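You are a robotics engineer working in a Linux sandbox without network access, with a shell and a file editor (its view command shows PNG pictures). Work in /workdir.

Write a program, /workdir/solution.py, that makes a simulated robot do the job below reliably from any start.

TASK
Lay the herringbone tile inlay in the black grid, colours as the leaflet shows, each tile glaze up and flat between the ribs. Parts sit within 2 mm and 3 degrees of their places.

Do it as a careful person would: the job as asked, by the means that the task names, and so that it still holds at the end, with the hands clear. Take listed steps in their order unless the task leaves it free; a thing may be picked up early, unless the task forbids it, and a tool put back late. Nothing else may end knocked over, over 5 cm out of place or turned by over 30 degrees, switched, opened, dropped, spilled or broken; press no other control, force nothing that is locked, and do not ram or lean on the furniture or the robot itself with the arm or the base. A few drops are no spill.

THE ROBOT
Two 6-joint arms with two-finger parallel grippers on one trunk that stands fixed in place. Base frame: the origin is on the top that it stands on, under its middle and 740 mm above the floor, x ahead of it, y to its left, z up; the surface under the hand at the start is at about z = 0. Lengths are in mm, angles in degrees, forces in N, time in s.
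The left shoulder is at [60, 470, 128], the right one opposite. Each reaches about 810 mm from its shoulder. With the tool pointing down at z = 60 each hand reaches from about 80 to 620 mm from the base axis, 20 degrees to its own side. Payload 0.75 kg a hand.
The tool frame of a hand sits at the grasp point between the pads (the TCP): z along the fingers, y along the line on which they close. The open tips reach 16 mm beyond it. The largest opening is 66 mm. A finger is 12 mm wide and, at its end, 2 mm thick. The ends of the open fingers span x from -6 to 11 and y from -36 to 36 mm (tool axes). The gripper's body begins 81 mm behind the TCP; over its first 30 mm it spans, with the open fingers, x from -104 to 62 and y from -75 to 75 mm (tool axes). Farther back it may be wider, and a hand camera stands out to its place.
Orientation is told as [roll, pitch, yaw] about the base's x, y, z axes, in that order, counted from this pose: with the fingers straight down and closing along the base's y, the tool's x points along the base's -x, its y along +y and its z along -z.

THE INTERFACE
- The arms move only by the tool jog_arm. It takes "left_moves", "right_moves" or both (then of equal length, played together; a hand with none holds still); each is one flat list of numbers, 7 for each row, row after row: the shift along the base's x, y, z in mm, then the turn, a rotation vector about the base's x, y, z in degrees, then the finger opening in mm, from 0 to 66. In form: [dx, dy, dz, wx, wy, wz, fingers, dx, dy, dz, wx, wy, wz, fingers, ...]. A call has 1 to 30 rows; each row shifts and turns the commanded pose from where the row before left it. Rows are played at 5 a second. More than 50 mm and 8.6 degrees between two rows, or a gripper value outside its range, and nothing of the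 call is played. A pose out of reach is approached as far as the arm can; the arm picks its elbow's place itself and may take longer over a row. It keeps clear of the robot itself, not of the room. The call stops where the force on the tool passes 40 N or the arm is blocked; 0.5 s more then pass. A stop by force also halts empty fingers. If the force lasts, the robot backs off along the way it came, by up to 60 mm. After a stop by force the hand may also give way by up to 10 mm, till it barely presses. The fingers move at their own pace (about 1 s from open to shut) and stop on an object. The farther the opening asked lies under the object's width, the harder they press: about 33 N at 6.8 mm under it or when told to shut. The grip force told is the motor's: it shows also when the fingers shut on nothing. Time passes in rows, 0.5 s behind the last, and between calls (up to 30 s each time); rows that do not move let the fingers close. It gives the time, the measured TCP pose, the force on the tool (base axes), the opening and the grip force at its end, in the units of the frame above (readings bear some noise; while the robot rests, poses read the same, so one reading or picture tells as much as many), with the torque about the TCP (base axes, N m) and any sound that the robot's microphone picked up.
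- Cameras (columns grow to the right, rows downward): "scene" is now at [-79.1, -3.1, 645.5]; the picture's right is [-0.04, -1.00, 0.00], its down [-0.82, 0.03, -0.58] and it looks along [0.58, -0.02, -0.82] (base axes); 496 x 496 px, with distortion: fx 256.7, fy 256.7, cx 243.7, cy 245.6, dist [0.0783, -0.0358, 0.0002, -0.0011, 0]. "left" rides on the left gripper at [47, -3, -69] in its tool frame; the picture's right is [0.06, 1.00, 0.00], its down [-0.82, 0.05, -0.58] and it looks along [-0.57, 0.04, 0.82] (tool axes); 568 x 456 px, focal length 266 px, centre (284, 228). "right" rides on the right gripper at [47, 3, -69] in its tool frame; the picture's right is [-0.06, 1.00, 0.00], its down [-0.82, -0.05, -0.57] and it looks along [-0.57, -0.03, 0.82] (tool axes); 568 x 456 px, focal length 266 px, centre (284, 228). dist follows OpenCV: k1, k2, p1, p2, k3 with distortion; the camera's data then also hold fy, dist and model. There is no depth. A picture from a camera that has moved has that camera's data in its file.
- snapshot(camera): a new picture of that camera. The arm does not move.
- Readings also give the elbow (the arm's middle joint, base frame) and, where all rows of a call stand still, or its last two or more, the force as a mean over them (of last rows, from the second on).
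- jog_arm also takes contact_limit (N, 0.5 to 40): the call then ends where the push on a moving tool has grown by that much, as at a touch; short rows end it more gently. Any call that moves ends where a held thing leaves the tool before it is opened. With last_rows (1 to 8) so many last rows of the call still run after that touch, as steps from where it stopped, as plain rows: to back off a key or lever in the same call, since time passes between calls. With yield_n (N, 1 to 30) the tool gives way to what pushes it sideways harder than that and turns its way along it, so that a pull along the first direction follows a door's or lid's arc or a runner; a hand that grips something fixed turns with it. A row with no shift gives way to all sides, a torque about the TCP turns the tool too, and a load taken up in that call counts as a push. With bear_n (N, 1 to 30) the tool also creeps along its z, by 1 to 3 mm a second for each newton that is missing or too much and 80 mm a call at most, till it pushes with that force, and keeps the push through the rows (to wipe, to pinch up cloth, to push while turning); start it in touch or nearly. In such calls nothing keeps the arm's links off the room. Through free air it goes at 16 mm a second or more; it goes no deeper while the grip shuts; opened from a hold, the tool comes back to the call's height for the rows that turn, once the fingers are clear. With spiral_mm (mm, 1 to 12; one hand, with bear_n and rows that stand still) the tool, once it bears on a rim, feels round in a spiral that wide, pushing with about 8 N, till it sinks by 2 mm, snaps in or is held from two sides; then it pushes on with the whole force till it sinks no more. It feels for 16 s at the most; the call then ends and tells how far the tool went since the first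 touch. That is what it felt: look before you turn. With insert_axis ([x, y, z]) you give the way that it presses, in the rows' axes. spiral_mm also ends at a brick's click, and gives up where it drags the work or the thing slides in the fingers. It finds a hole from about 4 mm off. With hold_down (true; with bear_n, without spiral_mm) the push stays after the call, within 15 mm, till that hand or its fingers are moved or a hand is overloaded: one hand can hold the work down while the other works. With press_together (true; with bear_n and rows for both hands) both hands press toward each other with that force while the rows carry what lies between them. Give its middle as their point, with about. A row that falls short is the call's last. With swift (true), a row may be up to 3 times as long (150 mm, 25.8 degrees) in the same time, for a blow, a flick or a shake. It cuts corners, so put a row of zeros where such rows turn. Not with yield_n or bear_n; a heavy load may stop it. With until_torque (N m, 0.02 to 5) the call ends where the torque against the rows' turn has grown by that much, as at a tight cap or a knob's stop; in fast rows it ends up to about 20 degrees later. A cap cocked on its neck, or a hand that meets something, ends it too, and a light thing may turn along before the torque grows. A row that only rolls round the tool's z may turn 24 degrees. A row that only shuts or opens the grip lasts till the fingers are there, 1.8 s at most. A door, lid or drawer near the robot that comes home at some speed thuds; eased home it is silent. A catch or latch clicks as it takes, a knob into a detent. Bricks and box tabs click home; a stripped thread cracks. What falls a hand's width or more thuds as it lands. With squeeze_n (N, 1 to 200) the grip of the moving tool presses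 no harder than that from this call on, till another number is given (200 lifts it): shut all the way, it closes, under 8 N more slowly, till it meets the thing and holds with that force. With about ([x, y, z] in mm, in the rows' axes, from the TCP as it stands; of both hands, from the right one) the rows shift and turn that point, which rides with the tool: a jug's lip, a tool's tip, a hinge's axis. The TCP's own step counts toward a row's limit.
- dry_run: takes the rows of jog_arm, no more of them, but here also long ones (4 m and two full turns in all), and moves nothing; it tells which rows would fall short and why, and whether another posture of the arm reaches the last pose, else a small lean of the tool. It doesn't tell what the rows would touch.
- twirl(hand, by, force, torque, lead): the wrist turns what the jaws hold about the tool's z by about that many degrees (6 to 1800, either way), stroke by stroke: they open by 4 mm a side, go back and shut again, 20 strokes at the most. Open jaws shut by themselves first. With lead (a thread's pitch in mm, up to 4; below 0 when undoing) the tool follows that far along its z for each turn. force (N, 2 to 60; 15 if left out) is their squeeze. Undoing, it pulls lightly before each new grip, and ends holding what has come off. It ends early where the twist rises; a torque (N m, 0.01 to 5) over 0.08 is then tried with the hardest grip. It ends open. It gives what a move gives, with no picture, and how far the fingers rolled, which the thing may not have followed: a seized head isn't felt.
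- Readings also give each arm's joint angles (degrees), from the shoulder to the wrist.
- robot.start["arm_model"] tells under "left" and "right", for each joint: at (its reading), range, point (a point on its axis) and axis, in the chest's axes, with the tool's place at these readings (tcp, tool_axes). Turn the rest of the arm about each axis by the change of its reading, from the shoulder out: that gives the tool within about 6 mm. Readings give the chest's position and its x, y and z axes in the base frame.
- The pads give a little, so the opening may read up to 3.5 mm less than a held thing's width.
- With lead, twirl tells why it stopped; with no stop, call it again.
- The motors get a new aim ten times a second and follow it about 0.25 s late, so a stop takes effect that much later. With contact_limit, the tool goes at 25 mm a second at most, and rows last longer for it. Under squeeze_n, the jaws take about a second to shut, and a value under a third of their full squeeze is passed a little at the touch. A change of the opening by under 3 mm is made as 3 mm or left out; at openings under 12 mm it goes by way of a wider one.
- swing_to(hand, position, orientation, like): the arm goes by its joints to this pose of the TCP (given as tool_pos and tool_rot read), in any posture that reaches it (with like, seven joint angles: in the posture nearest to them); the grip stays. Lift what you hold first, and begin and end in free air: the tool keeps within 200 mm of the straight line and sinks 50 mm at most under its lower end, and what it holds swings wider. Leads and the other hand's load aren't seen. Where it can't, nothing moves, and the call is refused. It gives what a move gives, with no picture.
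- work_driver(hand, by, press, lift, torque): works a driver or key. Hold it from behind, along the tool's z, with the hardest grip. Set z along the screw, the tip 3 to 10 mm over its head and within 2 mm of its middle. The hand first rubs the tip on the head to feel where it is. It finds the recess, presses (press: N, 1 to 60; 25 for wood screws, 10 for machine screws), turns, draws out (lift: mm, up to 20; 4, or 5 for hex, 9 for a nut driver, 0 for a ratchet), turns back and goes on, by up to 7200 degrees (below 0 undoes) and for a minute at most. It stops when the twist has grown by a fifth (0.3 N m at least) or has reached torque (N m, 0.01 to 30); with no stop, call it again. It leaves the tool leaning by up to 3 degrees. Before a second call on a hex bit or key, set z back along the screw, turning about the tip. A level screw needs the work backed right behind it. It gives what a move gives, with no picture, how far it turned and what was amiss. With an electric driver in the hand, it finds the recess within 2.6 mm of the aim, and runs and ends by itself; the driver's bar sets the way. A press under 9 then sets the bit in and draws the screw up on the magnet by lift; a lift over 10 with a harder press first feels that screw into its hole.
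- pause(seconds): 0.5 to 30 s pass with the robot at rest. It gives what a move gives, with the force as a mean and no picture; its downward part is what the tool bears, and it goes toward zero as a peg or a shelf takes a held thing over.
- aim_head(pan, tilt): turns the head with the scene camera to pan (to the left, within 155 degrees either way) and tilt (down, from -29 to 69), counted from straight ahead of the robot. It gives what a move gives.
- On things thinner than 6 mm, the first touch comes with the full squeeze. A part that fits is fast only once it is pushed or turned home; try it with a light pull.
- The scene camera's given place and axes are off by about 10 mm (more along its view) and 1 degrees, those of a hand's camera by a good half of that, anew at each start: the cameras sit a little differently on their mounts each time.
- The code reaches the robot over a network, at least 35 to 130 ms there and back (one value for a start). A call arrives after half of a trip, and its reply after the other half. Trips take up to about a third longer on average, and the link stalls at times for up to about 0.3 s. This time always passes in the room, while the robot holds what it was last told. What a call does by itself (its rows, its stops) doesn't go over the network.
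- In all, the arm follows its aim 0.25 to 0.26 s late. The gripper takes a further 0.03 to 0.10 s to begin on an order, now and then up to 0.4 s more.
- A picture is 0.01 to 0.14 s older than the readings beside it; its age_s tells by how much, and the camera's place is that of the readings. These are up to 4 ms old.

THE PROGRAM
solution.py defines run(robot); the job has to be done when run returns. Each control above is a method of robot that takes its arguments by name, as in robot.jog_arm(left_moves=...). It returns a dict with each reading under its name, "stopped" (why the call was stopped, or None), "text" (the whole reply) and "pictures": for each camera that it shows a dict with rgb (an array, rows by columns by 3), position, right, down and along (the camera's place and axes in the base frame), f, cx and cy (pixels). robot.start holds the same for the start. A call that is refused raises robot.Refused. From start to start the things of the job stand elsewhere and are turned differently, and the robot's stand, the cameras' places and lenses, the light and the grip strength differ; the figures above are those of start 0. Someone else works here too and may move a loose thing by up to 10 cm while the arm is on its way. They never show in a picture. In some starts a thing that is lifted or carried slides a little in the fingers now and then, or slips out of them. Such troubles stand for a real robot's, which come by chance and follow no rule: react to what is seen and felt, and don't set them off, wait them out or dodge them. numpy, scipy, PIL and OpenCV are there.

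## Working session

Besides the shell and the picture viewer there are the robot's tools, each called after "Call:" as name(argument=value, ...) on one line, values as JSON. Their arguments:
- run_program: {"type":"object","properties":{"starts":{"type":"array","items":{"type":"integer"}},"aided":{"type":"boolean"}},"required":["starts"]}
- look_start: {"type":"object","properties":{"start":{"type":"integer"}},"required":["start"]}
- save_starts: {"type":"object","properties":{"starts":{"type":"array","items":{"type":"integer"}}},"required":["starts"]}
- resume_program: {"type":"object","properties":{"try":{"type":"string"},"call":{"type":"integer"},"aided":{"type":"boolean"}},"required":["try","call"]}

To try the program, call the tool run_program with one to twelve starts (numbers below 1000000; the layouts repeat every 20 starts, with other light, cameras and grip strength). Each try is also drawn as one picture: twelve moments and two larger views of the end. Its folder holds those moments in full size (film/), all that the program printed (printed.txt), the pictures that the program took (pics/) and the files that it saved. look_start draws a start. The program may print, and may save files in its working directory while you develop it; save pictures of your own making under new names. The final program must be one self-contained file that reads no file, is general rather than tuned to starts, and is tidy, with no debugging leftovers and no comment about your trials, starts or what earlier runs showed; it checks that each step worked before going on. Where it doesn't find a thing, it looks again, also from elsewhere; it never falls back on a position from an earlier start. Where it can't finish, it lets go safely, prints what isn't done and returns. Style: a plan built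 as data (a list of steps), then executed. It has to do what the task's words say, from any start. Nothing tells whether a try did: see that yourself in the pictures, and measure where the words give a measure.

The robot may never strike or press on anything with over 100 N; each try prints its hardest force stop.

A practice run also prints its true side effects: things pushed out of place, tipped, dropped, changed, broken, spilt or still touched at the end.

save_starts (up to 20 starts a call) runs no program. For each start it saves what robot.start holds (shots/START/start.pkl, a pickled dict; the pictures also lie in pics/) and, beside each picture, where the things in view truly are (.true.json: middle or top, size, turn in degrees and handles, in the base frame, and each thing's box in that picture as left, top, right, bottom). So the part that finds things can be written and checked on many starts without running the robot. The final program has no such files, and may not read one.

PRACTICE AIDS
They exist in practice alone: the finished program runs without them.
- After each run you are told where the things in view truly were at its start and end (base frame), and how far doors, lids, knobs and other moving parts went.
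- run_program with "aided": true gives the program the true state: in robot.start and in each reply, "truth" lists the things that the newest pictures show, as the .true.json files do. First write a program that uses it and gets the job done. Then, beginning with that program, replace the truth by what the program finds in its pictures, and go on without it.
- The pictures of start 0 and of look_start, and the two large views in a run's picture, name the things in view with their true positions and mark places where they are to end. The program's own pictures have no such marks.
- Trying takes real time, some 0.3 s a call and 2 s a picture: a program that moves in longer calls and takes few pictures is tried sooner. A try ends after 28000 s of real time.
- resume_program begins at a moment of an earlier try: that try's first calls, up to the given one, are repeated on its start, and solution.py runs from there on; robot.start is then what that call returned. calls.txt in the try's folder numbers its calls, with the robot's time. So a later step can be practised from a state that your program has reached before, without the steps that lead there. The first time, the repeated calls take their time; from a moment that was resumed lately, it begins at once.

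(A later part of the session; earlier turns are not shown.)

View /workdir/dev/ov0.png

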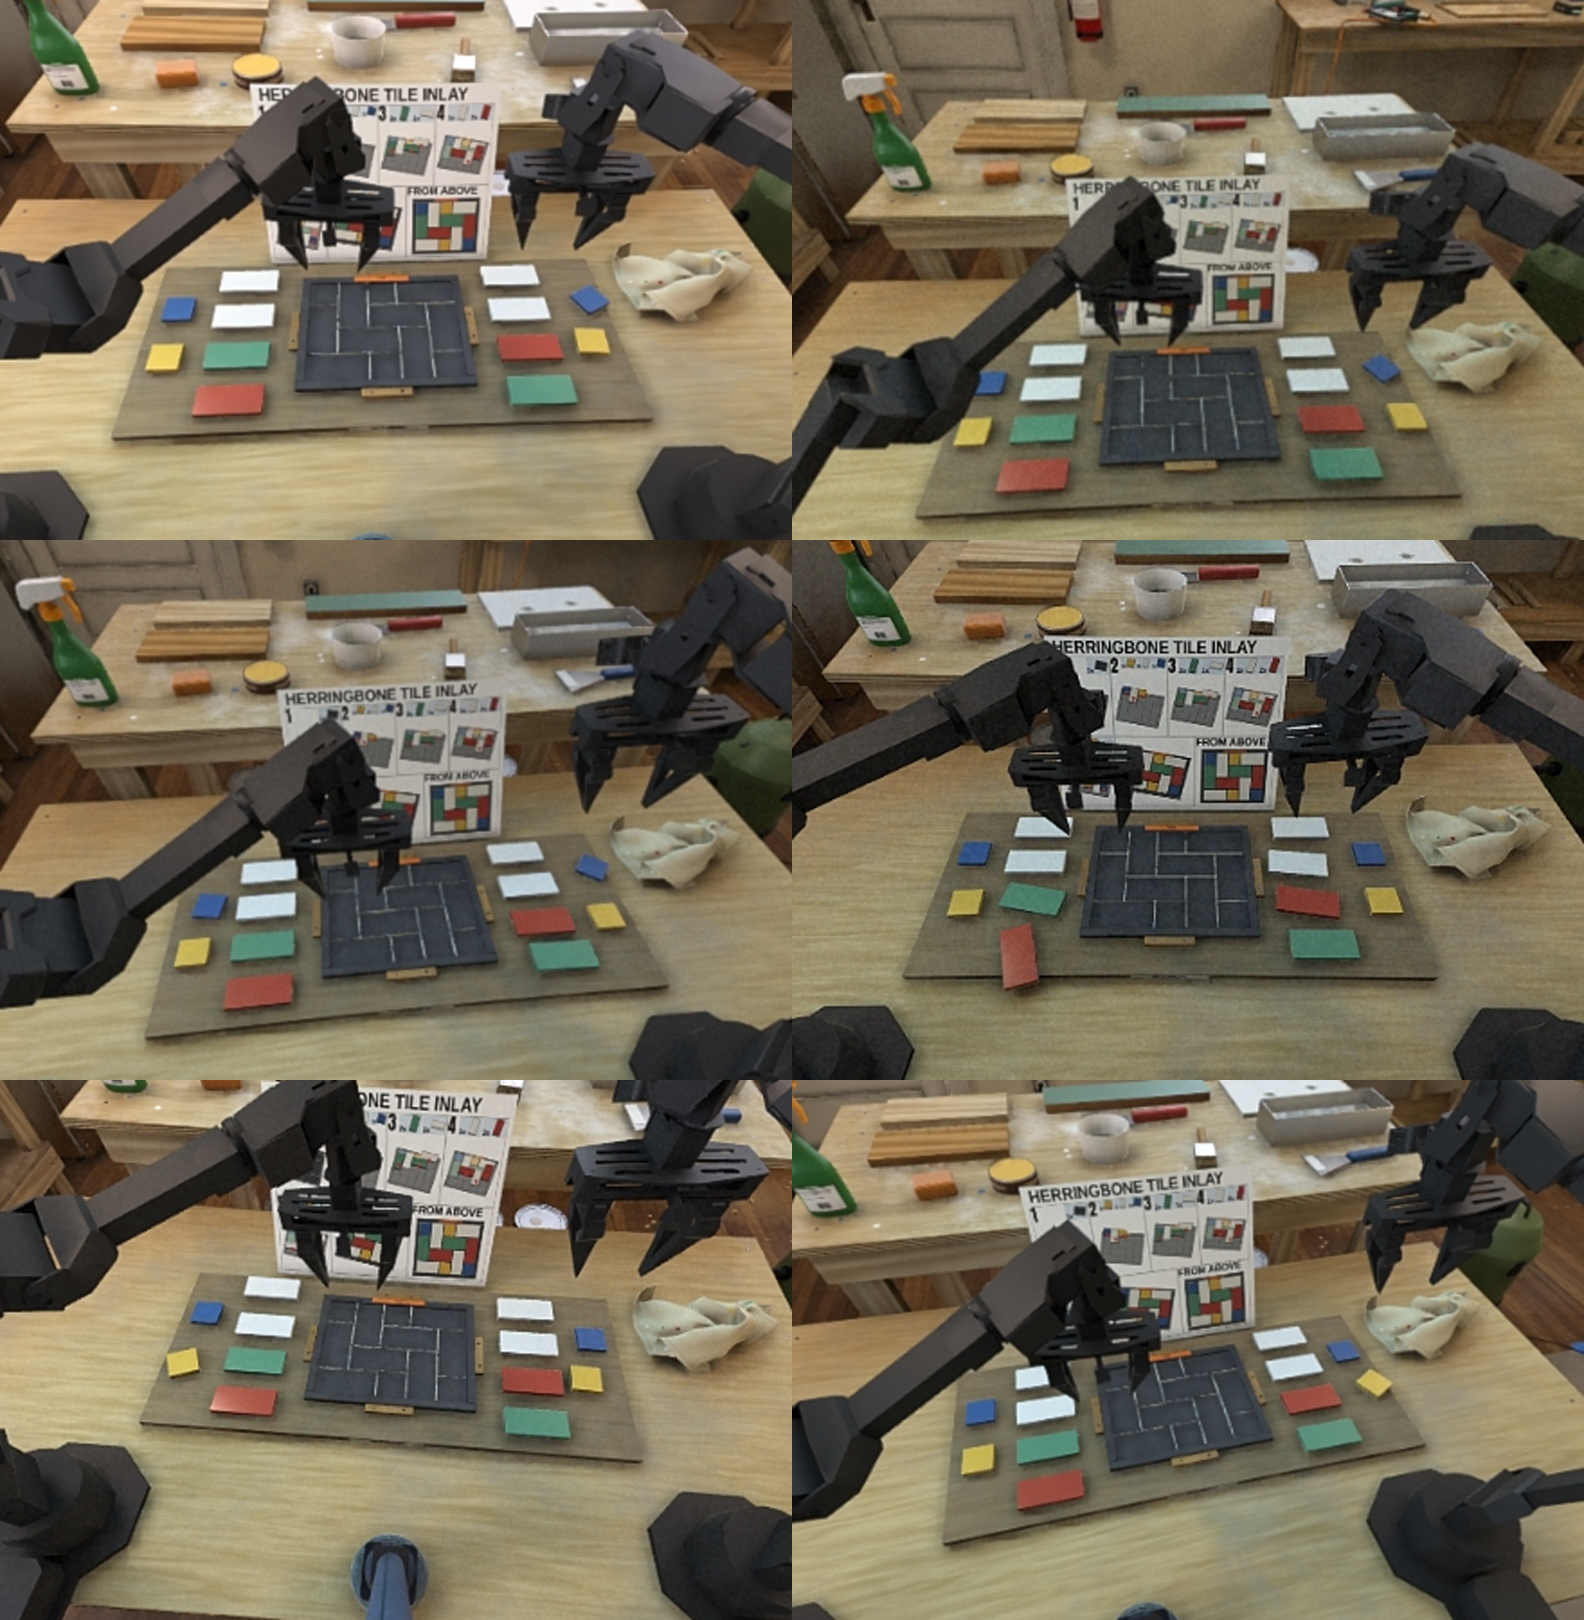

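View /workdir/dev/ov6.png

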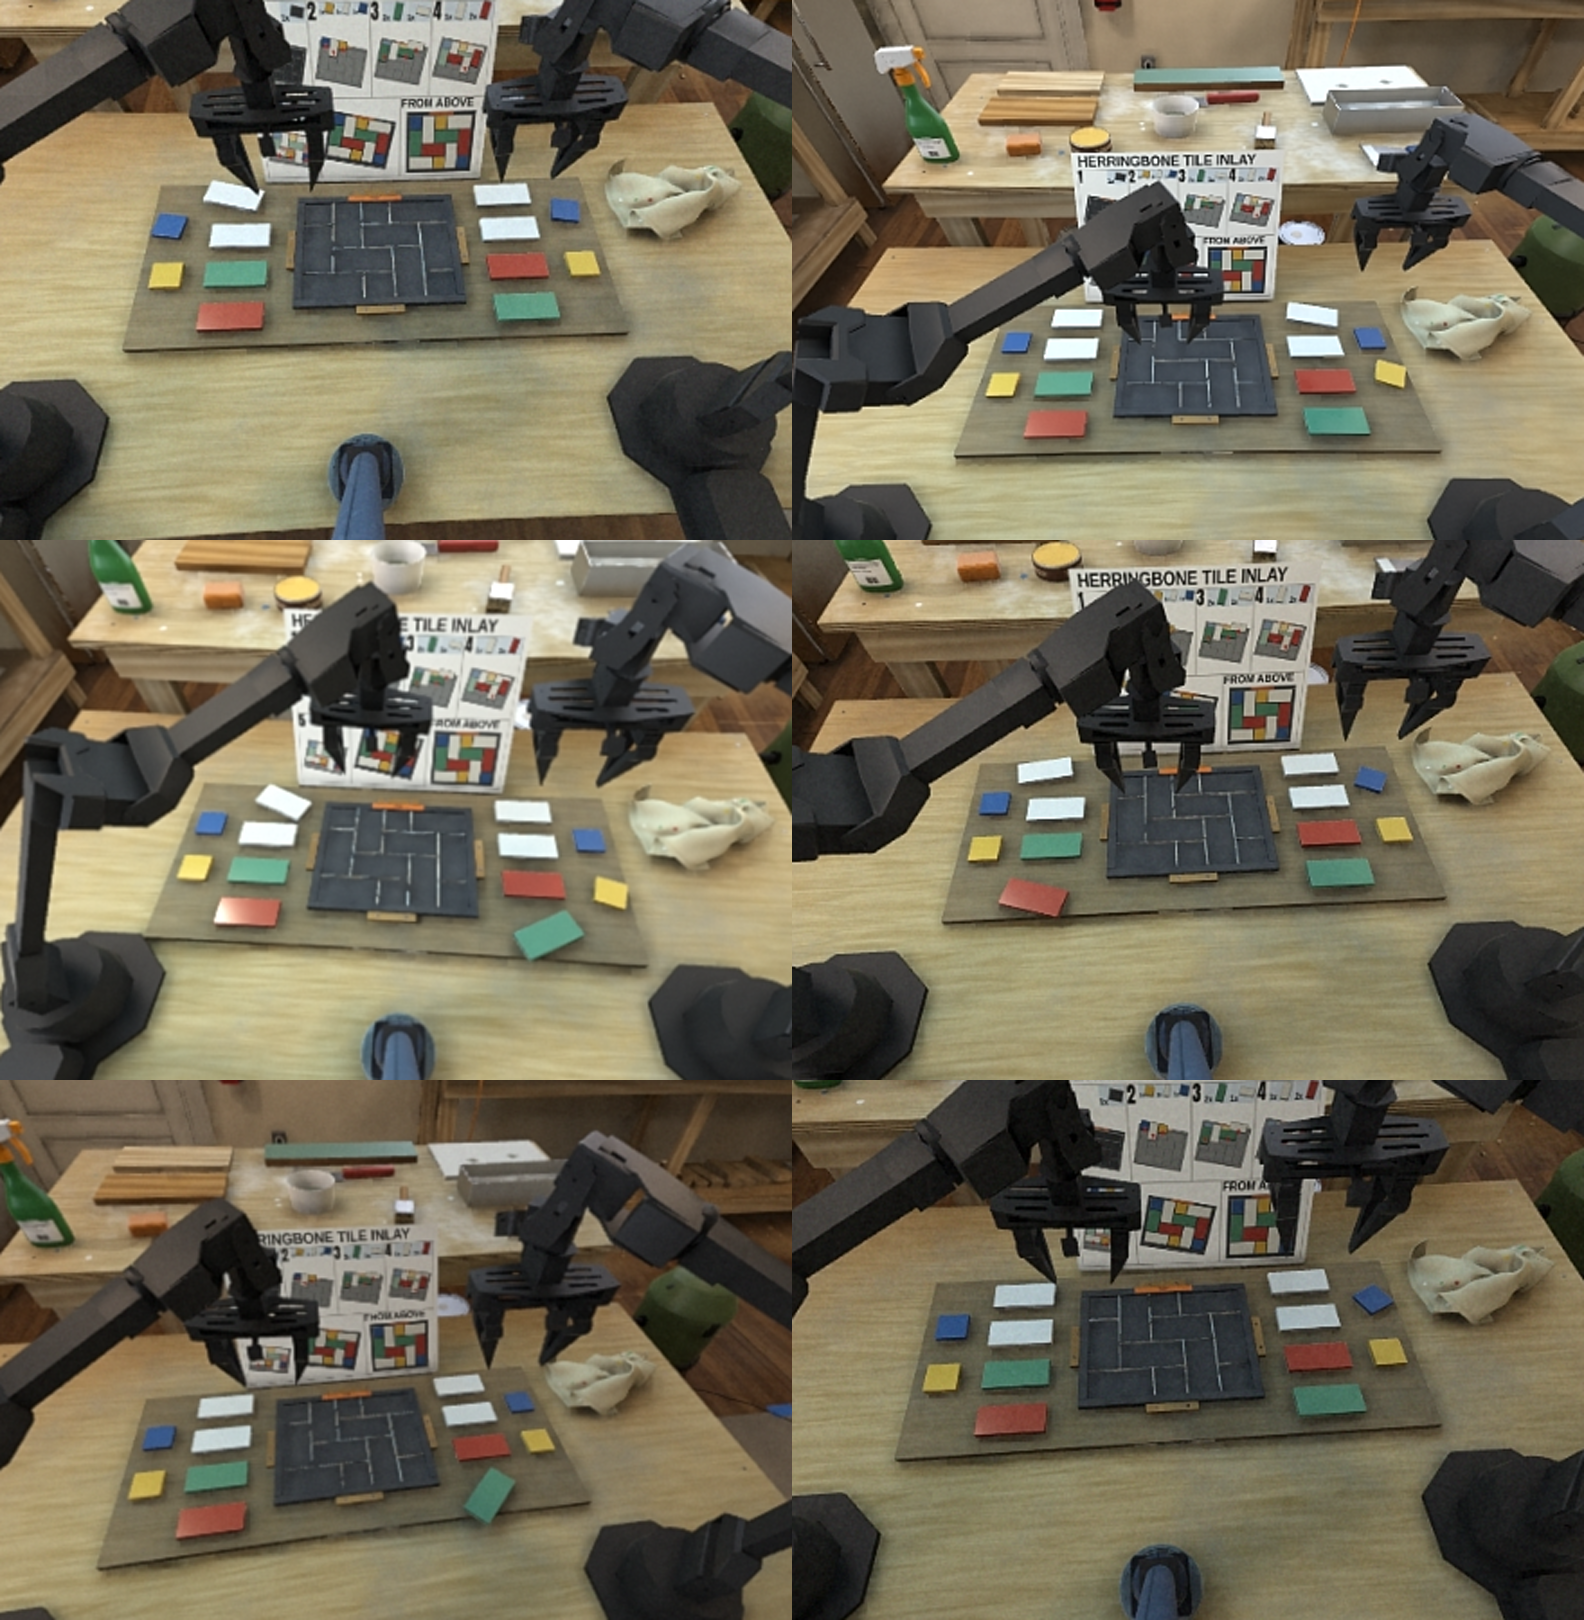

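View /workdir/dev/ov12.png

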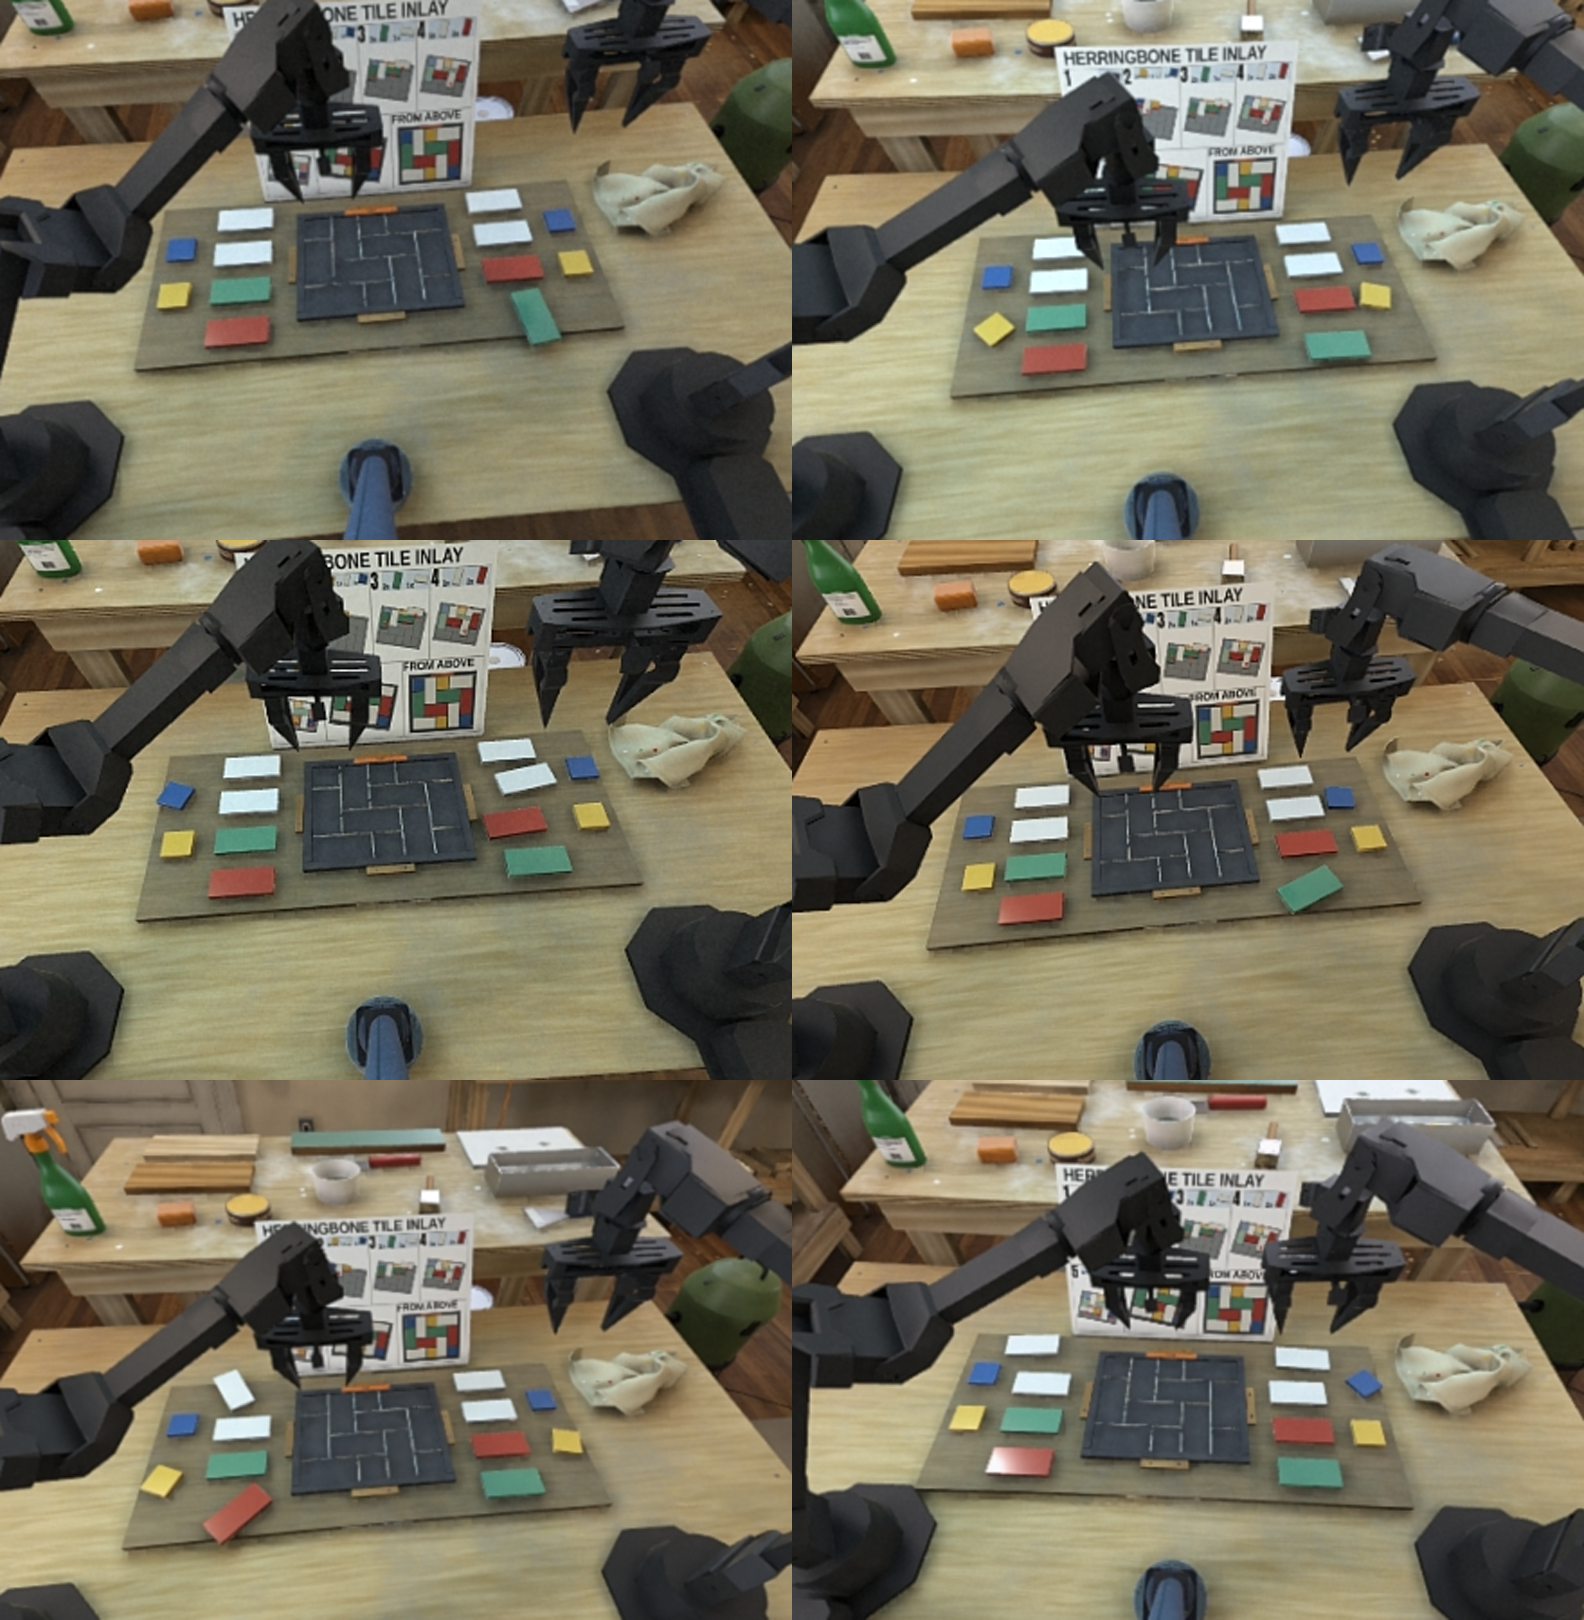

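```bash
cd /workdir && cat > dev/lib0.py <<'E'
import numpy as np, cv2, pickle, time
from scipy.spatial.transform import Rotation as Ro
R0=np.diag([-1.,1,-1])
def rot(rpy): return Ro.from_euler('xyz',rpy,degrees=True).as_matrix()@R0
class Arm:
    def __init__(s,robot,side):
        s.r=robot; s.side=side; s.last=robot.start
        s.cp=np.array(s.last[side+'_tool_pos'],float); s.cR=rot(s.last[side+'_tool_rot']); s.g=66
    @property
    def pos(s): return np.array(s.last[s.side+'_tool_pos'])
    @property
    def rpy(s): return np.array(s.last[s.side+'_tool_rot'])
    def go(s,p=None,rpy=None,g=None,step=30,hold=0,verbose=True,**kw):
        p=s.cp if p is None else np.array(p,float); R=s.cR if rpy is None else rot(rpy)
        if g is not None: s.g=g
        d=p-s.cp; w=Ro.from_matrix(R@s.cR.T).as_rotvec(degrees=True)
        n=int(max(1,np.ceil(np.linalg.norm(d)/step),np.ceil(np.linalg.norm(w)/8)))
        rows=[[*(d/n),*(w/n),s.g]]*n+[[0,0,0,0,0,0,s.g]]*hold
        for k in range(0,len(rows),30):
            s.last=s.r.jog_arm(**{s.side+'_moves':[float(v) for r in rows[k:k+30] for v in r]},**kw)
        s.cp=p; s.cR=R
        if verbose: s.show()
        return s.last
    def show(s):
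        L=s.last;h=s.side
        print(f"t{L['time_s']} {h} cmd",np.round(s.cp,1),np.round(Ro.from_matrix(s.cR@R0).as_euler('xyz',degrees=True),1),'pos',L[h+'_tool_pos'],L[h+'_tool_rot'],'F',L[h+'_force'],'gap',L[h+'_finger_gap'],L[h+'_grasp_force'],L['stopped'])
LOG=[]
def snap(robot,cam,tag=''):
    r=robot.snapshot(camera=cam); r['tag']=tag; LOG.append(r); return r
def dump(): pickle.dump(LOG,open('log.pkl','wb'))
E
cat dev/lib0.py > solution.py; cat >> solution.py <<'E'
def run(robot):
    L=Arm(robot,'left');R=Arm(robot,'right')
    print([a for a in dir(robot) if not a.startswith('_')])
    print(robot.start.get('truth'))
    r=R.go([300,-420,250],[0,0,0])
    print(r['text'], r.keys(), r['pictures'].keys())
    L.go([300,420,250],[0,0,0])
    r=snap(robot,'scene'); print(r['text'],r.keys())
    L.go([330,-30,200],[0,0,0]); snap(robot,'left')
    L.go([430,-30,200],[0,-45,0]); snap(robot,'left')
    L.go([430,-30,330],[0,-70,0]); snap(robot,'left')
    L.go([385,-30,120],[0,0,0]); snap(robot,'left')
    L.go([385,-30,55],[0,0,0]); snap(robot,'left')
    L.go([385,-30,55],[0,0,-45]); snap(robot,'left')
    L.go([385,-30,55],[0,-30,-45]); snap(robot,'left')
    L.go([385,-30,55],[0,-30,0]); snap(robot,'left')
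    L.go([300,210,70],[0,-30,0]); snap(robot,'left')
    L.go([310,210,55],[0,-30,0]); snap(robot,'left')
    L.go([335,210,60],[0,0,0]); snap(robot,'left')
    snap(robot,'scene')
    dump()
E
```

```text
(no output)
```

Call:
run_program(starts=[0], aided=true)

```text
start 0: the program ran to its end; ended at 26 s after 26 calls; force stops 0; side effects: none; picture: runs/002_start0/film.png
truly, at the start (base frame, mm): square inlay tile middle [435.0, 322.0, 18.0], turned -90.0 degrees; long inlay tile middle [416.0, 210.0, 18.0], turned -90.0 degrees; square inlay tile middle [344.0, -376.0, 18.0], turned -5.0 degrees; long inlay tile middle [497.0, -270.0, 18.0], turned -90.0 degrees; long inlay tile middle [254.0, -270.0, 18.0], turned -90.0 degrees; long inlay tile middle [335.0, 210.0, 18.0], turned -90.0 degrees; long inlay tile middle [335.0, -270.0, 18.0], turned -90.0 degrees; long inlay tile middle [254.0, 210.0, 18.0], turned -90.0 degrees; long inlay tile middle [497.0, 210.0, 18.0], turned -90.0 degrees; long inlay tile middle [416.0, -270.0, 18.0], turned -90.0 degrees; square inlay tile middle [335.0, 322.0, 18.0], turned -90.0 degrees; square inlay tile middle [435.0, -401.0, 18.0], turned 119.0 degrees; setting grid middle [385.0, -30.0, 17.0], turned -90.0 degrees; tile work board middle [375.0, -30.0, 10.0], turned -90.0 degrees; inlay leaflet middle [655.0, -30.0, 133.0], turned -90.0 degrees; drop cloth middle [478.0, -590.0, 25.0], its own corners [[558.0, -687.0, 7.0], [511.0, -593.0, 1.0], [560.0, -512.0, 40.0], [396.0, -586.0, 3.0]], 16% lying open
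truly, at the end (base frame, mm): square inlay tile middle [435.0, 322.0, 18.0], turned -90.0 degrees; long inlay tile middle [416.0, 210.0, 18.0], turned -90.0 degrees; square inlay tile middle [344.0, -376.0, 18.0], turned -5.0 degrees; long inlay tile middle [497.0, -270.0, 18.0], turned -90.0 degrees; long inlay tile middle [254.0, -270.0, 18.0], turned -90.0 degrees; long inlay tile middle [335.0, 210.0, 18.0], turned -90.0 degrees; long inlay tile middle [335.0, -270.0, 18.0], turned -90.0 degrees; long inlay tile middle [254.0, 210.0, 18.0], turned -90.0 degrees; long inlay tile middle [497.0, 210.0, 18.0], turned -90.0 degrees; long inlay tile middle [416.0, -270.0, 18.0], turned -90.0 degrees; square inlay tile middle [335.0, 322.0, 18.0], turned -90.0 degrees; square inlay tile middle [435.0, -401.0, 18.0], turned 119.0 degrees; setting grid middle [385.0, -30.0, 17.0], turned -90.0 degrees; tile work board middle [375.0, -30.0, 10.0], turned -90.0 degrees; drop cloth middle [478.0, -590.0, 25.0], its own corners [[558.0, -687.0, 7.0], [511.0, -593.0, 1.0], [560.0, -512.0, 40.0], [396.0, -586.0, 3.0]], 16% lying open; inlay leaflet middle [655.0, -30.0, 133.0], turned -90.0 degrees
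ght_tool_rot: [0.3, -0.1, 0.1]
right_force: [3.7, -0.4, 1.9]
right_ft_torque: [0.01, -0.1, -0.01]
right_finger_gap: 65.9
right_grasp_force: 0.1
right_joint angles: [11.5, -21.0, 0.0, 106.9, 0.2, 93.9, 11.4]
right_elbow: [9.0, -479.9, 429.0]
right joints allow a turn about the tool's z of: [160.0, -180.0]
chest position: [0.0, -0.1, 128.0]
chest axes: [[1.0, 0.0, 0.0], [0.0, 1.0, 0.0], [0.0, 0.0, 1.0]]
head pan, tilt: [-2.2, 54.8] dict_keys(['stopped', 'text', 'time_s', 'left_tool_pos', 'left_tool_rot', 'left_force', 'left_ft_torque', 'left_finger_gap', 'left_grasp_force', 'left_joint angles', 'left_elbow', 'right_tool_pos', 'right_tool_rot', 'right_force', 'right_ft_torque', 'right_finger_gap', 'right_grasp_force', 'right_joint angles', 'right_elbow', "right joints allow a turn about the tool's z of", 'chest position', 'chest axes', 'head pan, tilt', 'truth', 'pictures']) dict_keys([])
t5.2 left cmd [300. 420. 250.] [0. 0. 0.] pos [301.9, 419.6, 258.2] [-0.7, -0.1, 0.1] F [2.7, -1.2, 2.0] gap 65.9 0.1 None
taken dict_keys(['stopped', 'text', 'taken', 'truth', 'pictures', 'tag'])
t9.2 left cmd [330. -30. 200.] [0. 0. 0.] pos [326.3, 1.2, 204.9] [-0.2, -0.1, -0.1] F [-1.4, 3.6, -0.7] gap 65.9 0.0 None
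t11.0 left cmd [430. -30. 200.] [  0. -45.   0.] pos [426.7, -0.2, 192.0] [1.6, -44.1, -1.4] F [4.4, -8.6, 1.8] gap 65.9 0.1 None
t12.7 left cmd [430. -30. 330.] [  0. -70.   0.] pos [428.8, -4.2, 315.6] [6.4, -69.0, -6.8] F [0.9, -0.3, -2.0] gap 65.9 0.1 None
t15.1 left cmd [385. -30. 120.] [0. 0. 0.] pos [380.4, 3.8, 125.1] [0.1, -0.4, 0.1] F [-5.7, 8.1, -2.4] gap 65.9 0.1 None
t16.3 left cmd [385. -30.  55.] [0. 0. 0.] pos [378.4, 4.4, 44.9] [1.0, 0.6, -0.1] F [6.2, -10.3, -0.5] gap 65.9 0.1 None
t18.2 left cmd [385. -30.  55.] [  0.   0. -45.] pos [377.6, 5.0, 47.9] [-0.5, 1.5, -44.8] F [0.9, -1.3, -0.6] gap 65.9 0.1 None
t19.7 left cmd [385. -30.  55.] [  0. -30. -45.] pos [381.3, 5.0, 48.4] [-0.5, -28.5, -45.1] F [3.6, -5.6, -1.1] gap 65.9 0.1 None
t21.5 left cmd [385. -30.  55.] [  0. -30.   0.] pos [378.5, 5.4, 59.3] [0.1, -29.8, -0.7] F [-3.1, 6.8, -0.3] gap 65.9 0.1 None
t23.9 left cmd [300. 210.  70.] [  0. -30.   0.] pos [295.4, 242.5, 79.1] [0.0, -30.0, -0.3] F [1.7, -2.4, -1.0] gap 65.9 0.1 None
t24.8 left cmd [310. 210.  55.] [  0. -30.   0.] pos [305.2, 242.7, 68.8] [-0.7, -30.5, -0.2] F [-0.2, -0.1, 2.2] gap 65.9 0.0 None
t26.2 left cmd [335. 210.  60.] [0. 0. 0.] pos [328.9, 245.2, 69.4] [-0.3, -0.4, -0.1] F [-3.0, 2.1, 0.0] gap 65.9 0.1 None
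```

```bash
cd /workdir && ls runs/* runs/002_start0/*/ | head -80; cat runs/002_start0/calls.txt | cut -c1-250; cut -c1-400 runs/002_start0/printed.txt | head -20
```

```text
runs/002_start0:
calls.txt
film
film.png
log.pkl
pics
printed.txt
solution.py

runs/002_start0/film/:
00_0s.png
01_5s.png
02_5s.png
03_5s.png
04_11s.png
05_11s.png
06_16s.png
07_16s.png
08_22s.png
09_26s.png
10_26s.png
11_26s.png

runs/002_start0/pics/:
000_left.json
000_left.png
000_right.json
000_right.png
000_scene.json
000_scene.png
004_scene.json
004_scene.png
006_left.json
006_left.png
009_left.json
009_left.png
011_left.json
011_left.png
013_left.json
013_left.png
016_left.json
016_left.png
018_left.json
018_left.png
020_left.json
020_left.png
023_left.json
023_left.png
025_left.json
025_left.png
027_left.json
027_left.png
029_left.json
029_left.png
030_scene.json
030_scene.png
1 2.0 s jog_arm
2 5.2 s jog_arm
3 5.3 s snapshot
4 9.2 s jog_arm
5 9.3 s snapshot
6 11.0 s jog_arm
7 11.1 s snapshot
8 12.7 s jog_arm
9 12.7 s snapshot
10 15.1 s jog_arm
11 15.2 s snapshot
12 16.3 s jog_arm
13 16.4 s snapshot
14 18.2 s jog_arm
15 18.3 s snapshot
16 19.7 s jog_arm
17 19.7 s snapshot
18 21.5 s jog_arm
19 21.6 s snapshot
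20 23.9 s jog_arm
21 24.0 s snapshot
22 24.8 s jog_arm
23 24.8 s snapshot
24 26.2 s jog_arm
25 26.3 s snapshot
26 26.3 s snapshot
['Refused', 'start']
[{'name': 'square inlay tile', 'centre': [435.0, 322.0, 18.0], 'size': [49.0, 49.0, 11.0], 'yaw': -90.0, 'tilt': 0, 'foot_top_z': [12.0, 23.0]}, {'name': 'long inlay tile', 'centre': [416.0, 210.0, 18.0], 'size': [101.0, 49.0, 11.0], 'yaw': -90.0, 'tilt': 0, 'foot_top_z': [12.0, 23.0]}, {'name': 'square inlay tile', 'centre': [344.0, -376.0, 18.0], 'size': [49.0, 49.0, 11.0], 'yaw': -5.0, 'tilt': 
t2.0 right cmd [ 300. -420.  250.] [0. 0. 0.] pos [303.0, -419.9, 250.8] [0.3, -0.1, 0.1] F [3.7, -0.4, 1.9] gap 65.9 0.1 None
time_s: 2.0
left_tool_pos: [350.5, 42.3, 219.4]
left_tool_rot: [0.9, 0.5, -0.3]
left_force: [0.5, -0.4, 1.1]
left_ft_torque: [0.07, 0.07, -0.03]
left_finger_gap: 65.9
left_grasp_force: 0.1
left_joint angles: [55.9, 39.5, 0.0, 31.6, 0.0, 110.0, 55.5]
left_elbow: [193.1, 273.9, 322.1]
right_tool_pos: [303.0, -419.9, 250.8]
right_tool_rot: [0.3, -0.1, 0.1]
right_force: [3.7, -0.4, 1.9]
right_ft_torque: [0.01, -0.1, -0.01]
right_finger_gap: 65.9
right_grasp_force: 0.1
right_joint angles: [11.5, -21.0, 0.0, 106.9, 0.2, 93.9, 11.4]
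right_elbow: [9.0, -479.9, 429.0]
```

View /workdir/runs/002_start0/film.png

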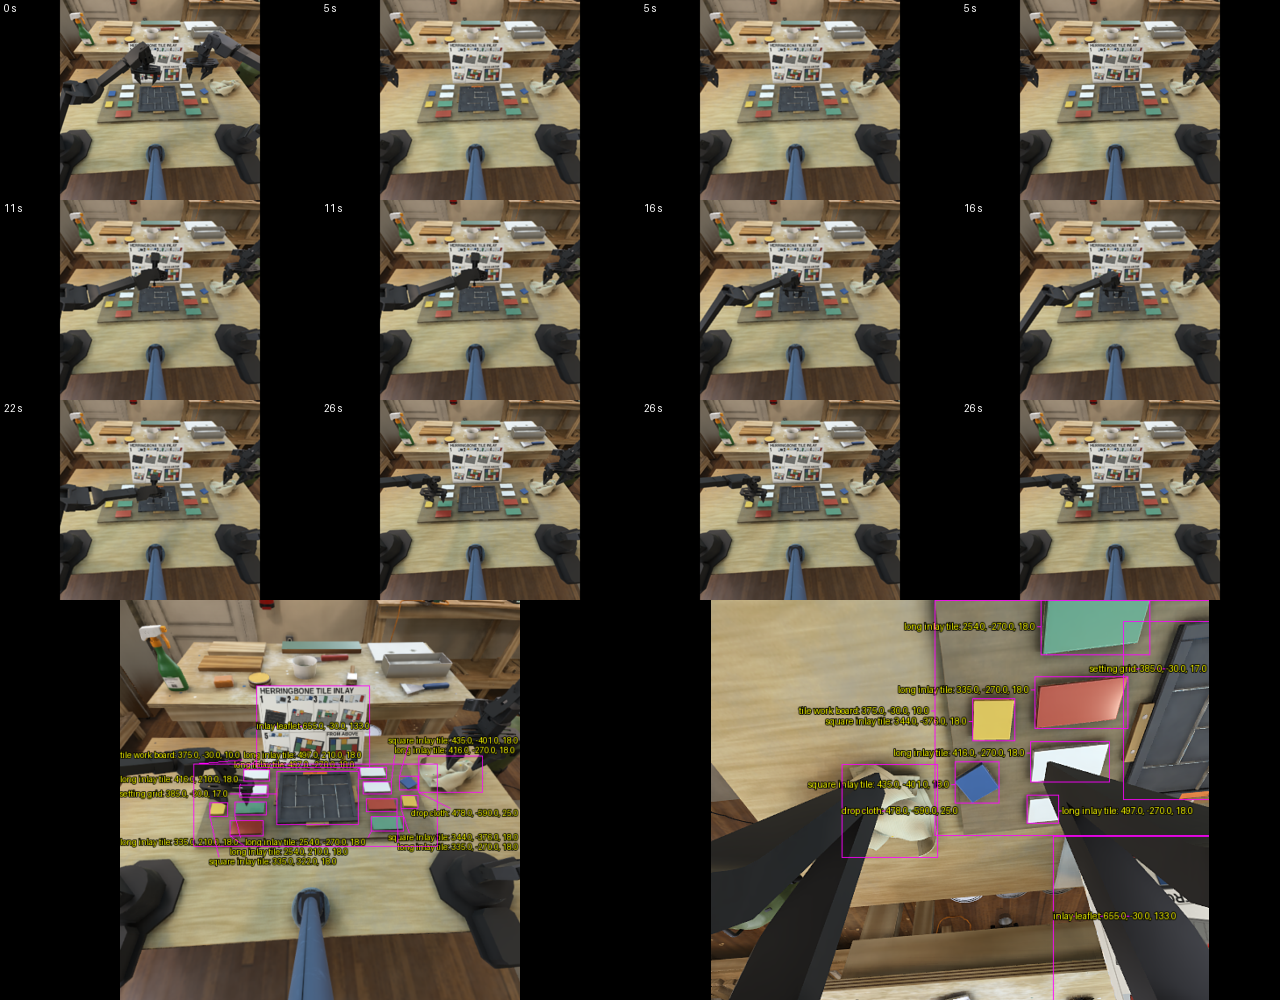

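```bash
cd /workdir && cat > dev/mont.py <<'E'
import sys,cv2,numpy as np
# usage: mont.py out cols scale [rot] files...
out=sys.argv[1];cols=int(sys.argv[2]);sc=float(sys.argv[3]);fs=sys.argv[4:]
rot=False
if fs[0]=='rot': rot=True;fs=fs[1:]
ims=[]
for f in fs:
    im=cv2.imread(f)
    if rot: im=im[::-1,::-1].copy()
    im=cv2.resize(im,None,fx=sc,fy=sc,interpolation=cv2.INTER_CUBIC if sc>1 else cv2.INTER_AREA)
    cv2.putText(im,f.split('/')[-1][:-4],(4,14),0,0.5,(0,255,255),1)
    ims.append(im)
h=max(i.shape[0] for i in ims);w=max(i.shape[1] for i in ims)
ims=[cv2.copyMakeBorder(i,0,h-i.shape[0],0,w-i.shape[1],0) for i in ims]
while len(ims)%cols: ims.append(ims[0]*0)
cv2.imwrite(out,np.vstack([np.hstack(ims[k:k+cols]) for k in range(0,len(ims),cols)]))
E
P=runs/002_start0/pics; python3 dev/mont.py dev/a.png 2 1.4 rot $P/009_left.png $P/011_left.png;  python3 dev/mont.py dev/b.png 3 1 $P/013_left.png $P/016_left.png $P/018_left.png $P/020_left.png $P/027_left.png $P/029_left.png
```

```text
(no output)
```

View /workdir/dev/a.png

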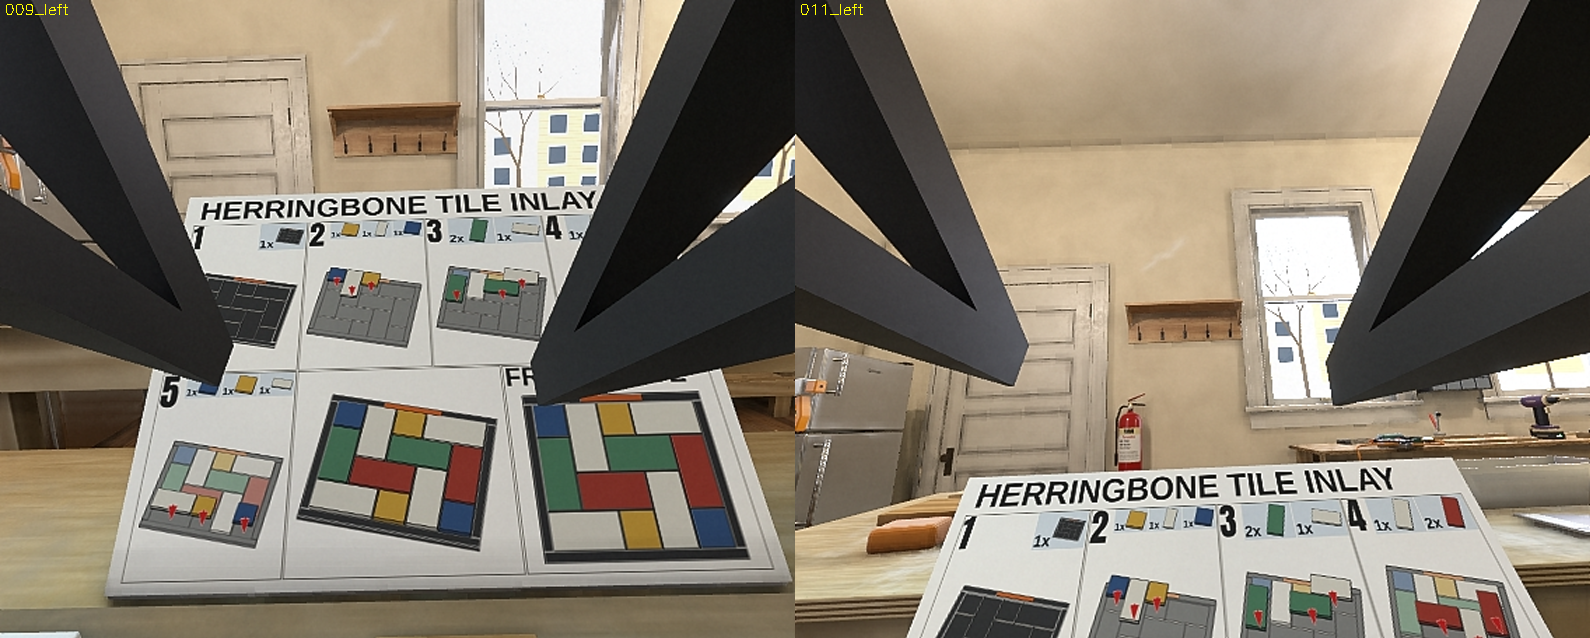

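View /workdir/dev/b.png

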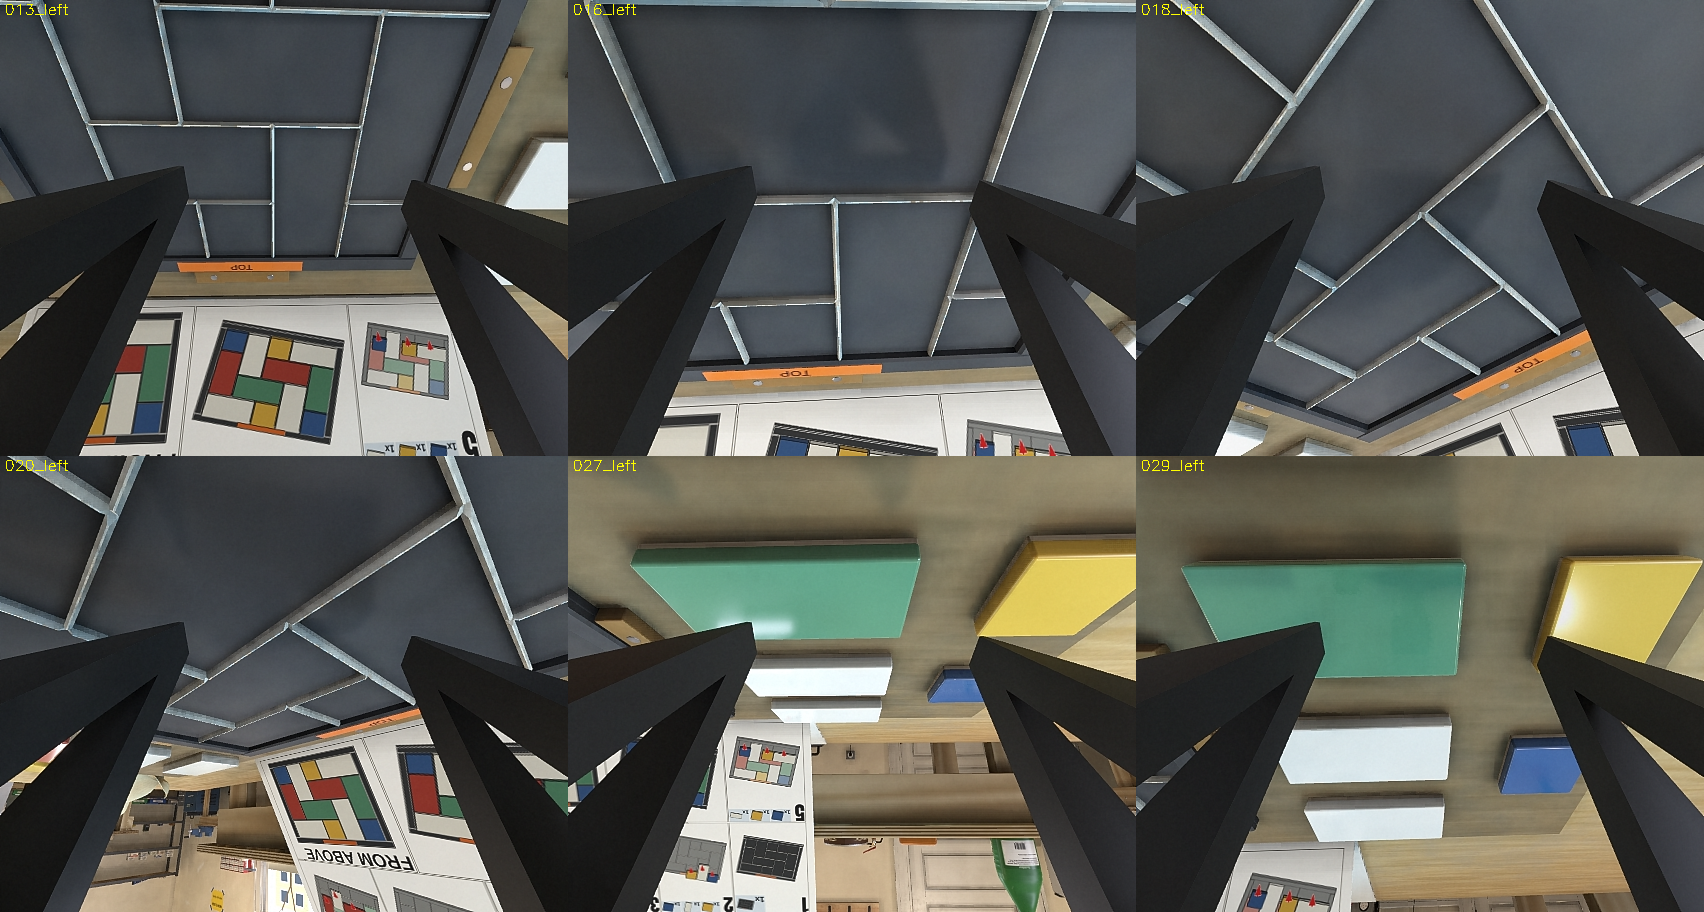

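```bash
cd /workdir && python3 -c "
import cv2,numpy as np
P='runs/002_start0/pics/'
def c(f,x,y,w=160,h=110,g=0.7):
    im=cv2.imread(P+f)[y:y+h,x:x+w][::-1,::-1]; im=(255*(im/255.)**g).astype('uint8'); return cv2.resize(im,None,fx=4,fy=4,interpolation=cv2.INTER_CUBIC)
cv2.imwrite('dev/a.png',np.vstack([np.hstack([c('020_left.png',390,0),c('020_left.png',30,10)]),np.hstack([c('027_left.png',320,65),c('027_left.png',30,70)])]))
"
```

```text
(no output)
```

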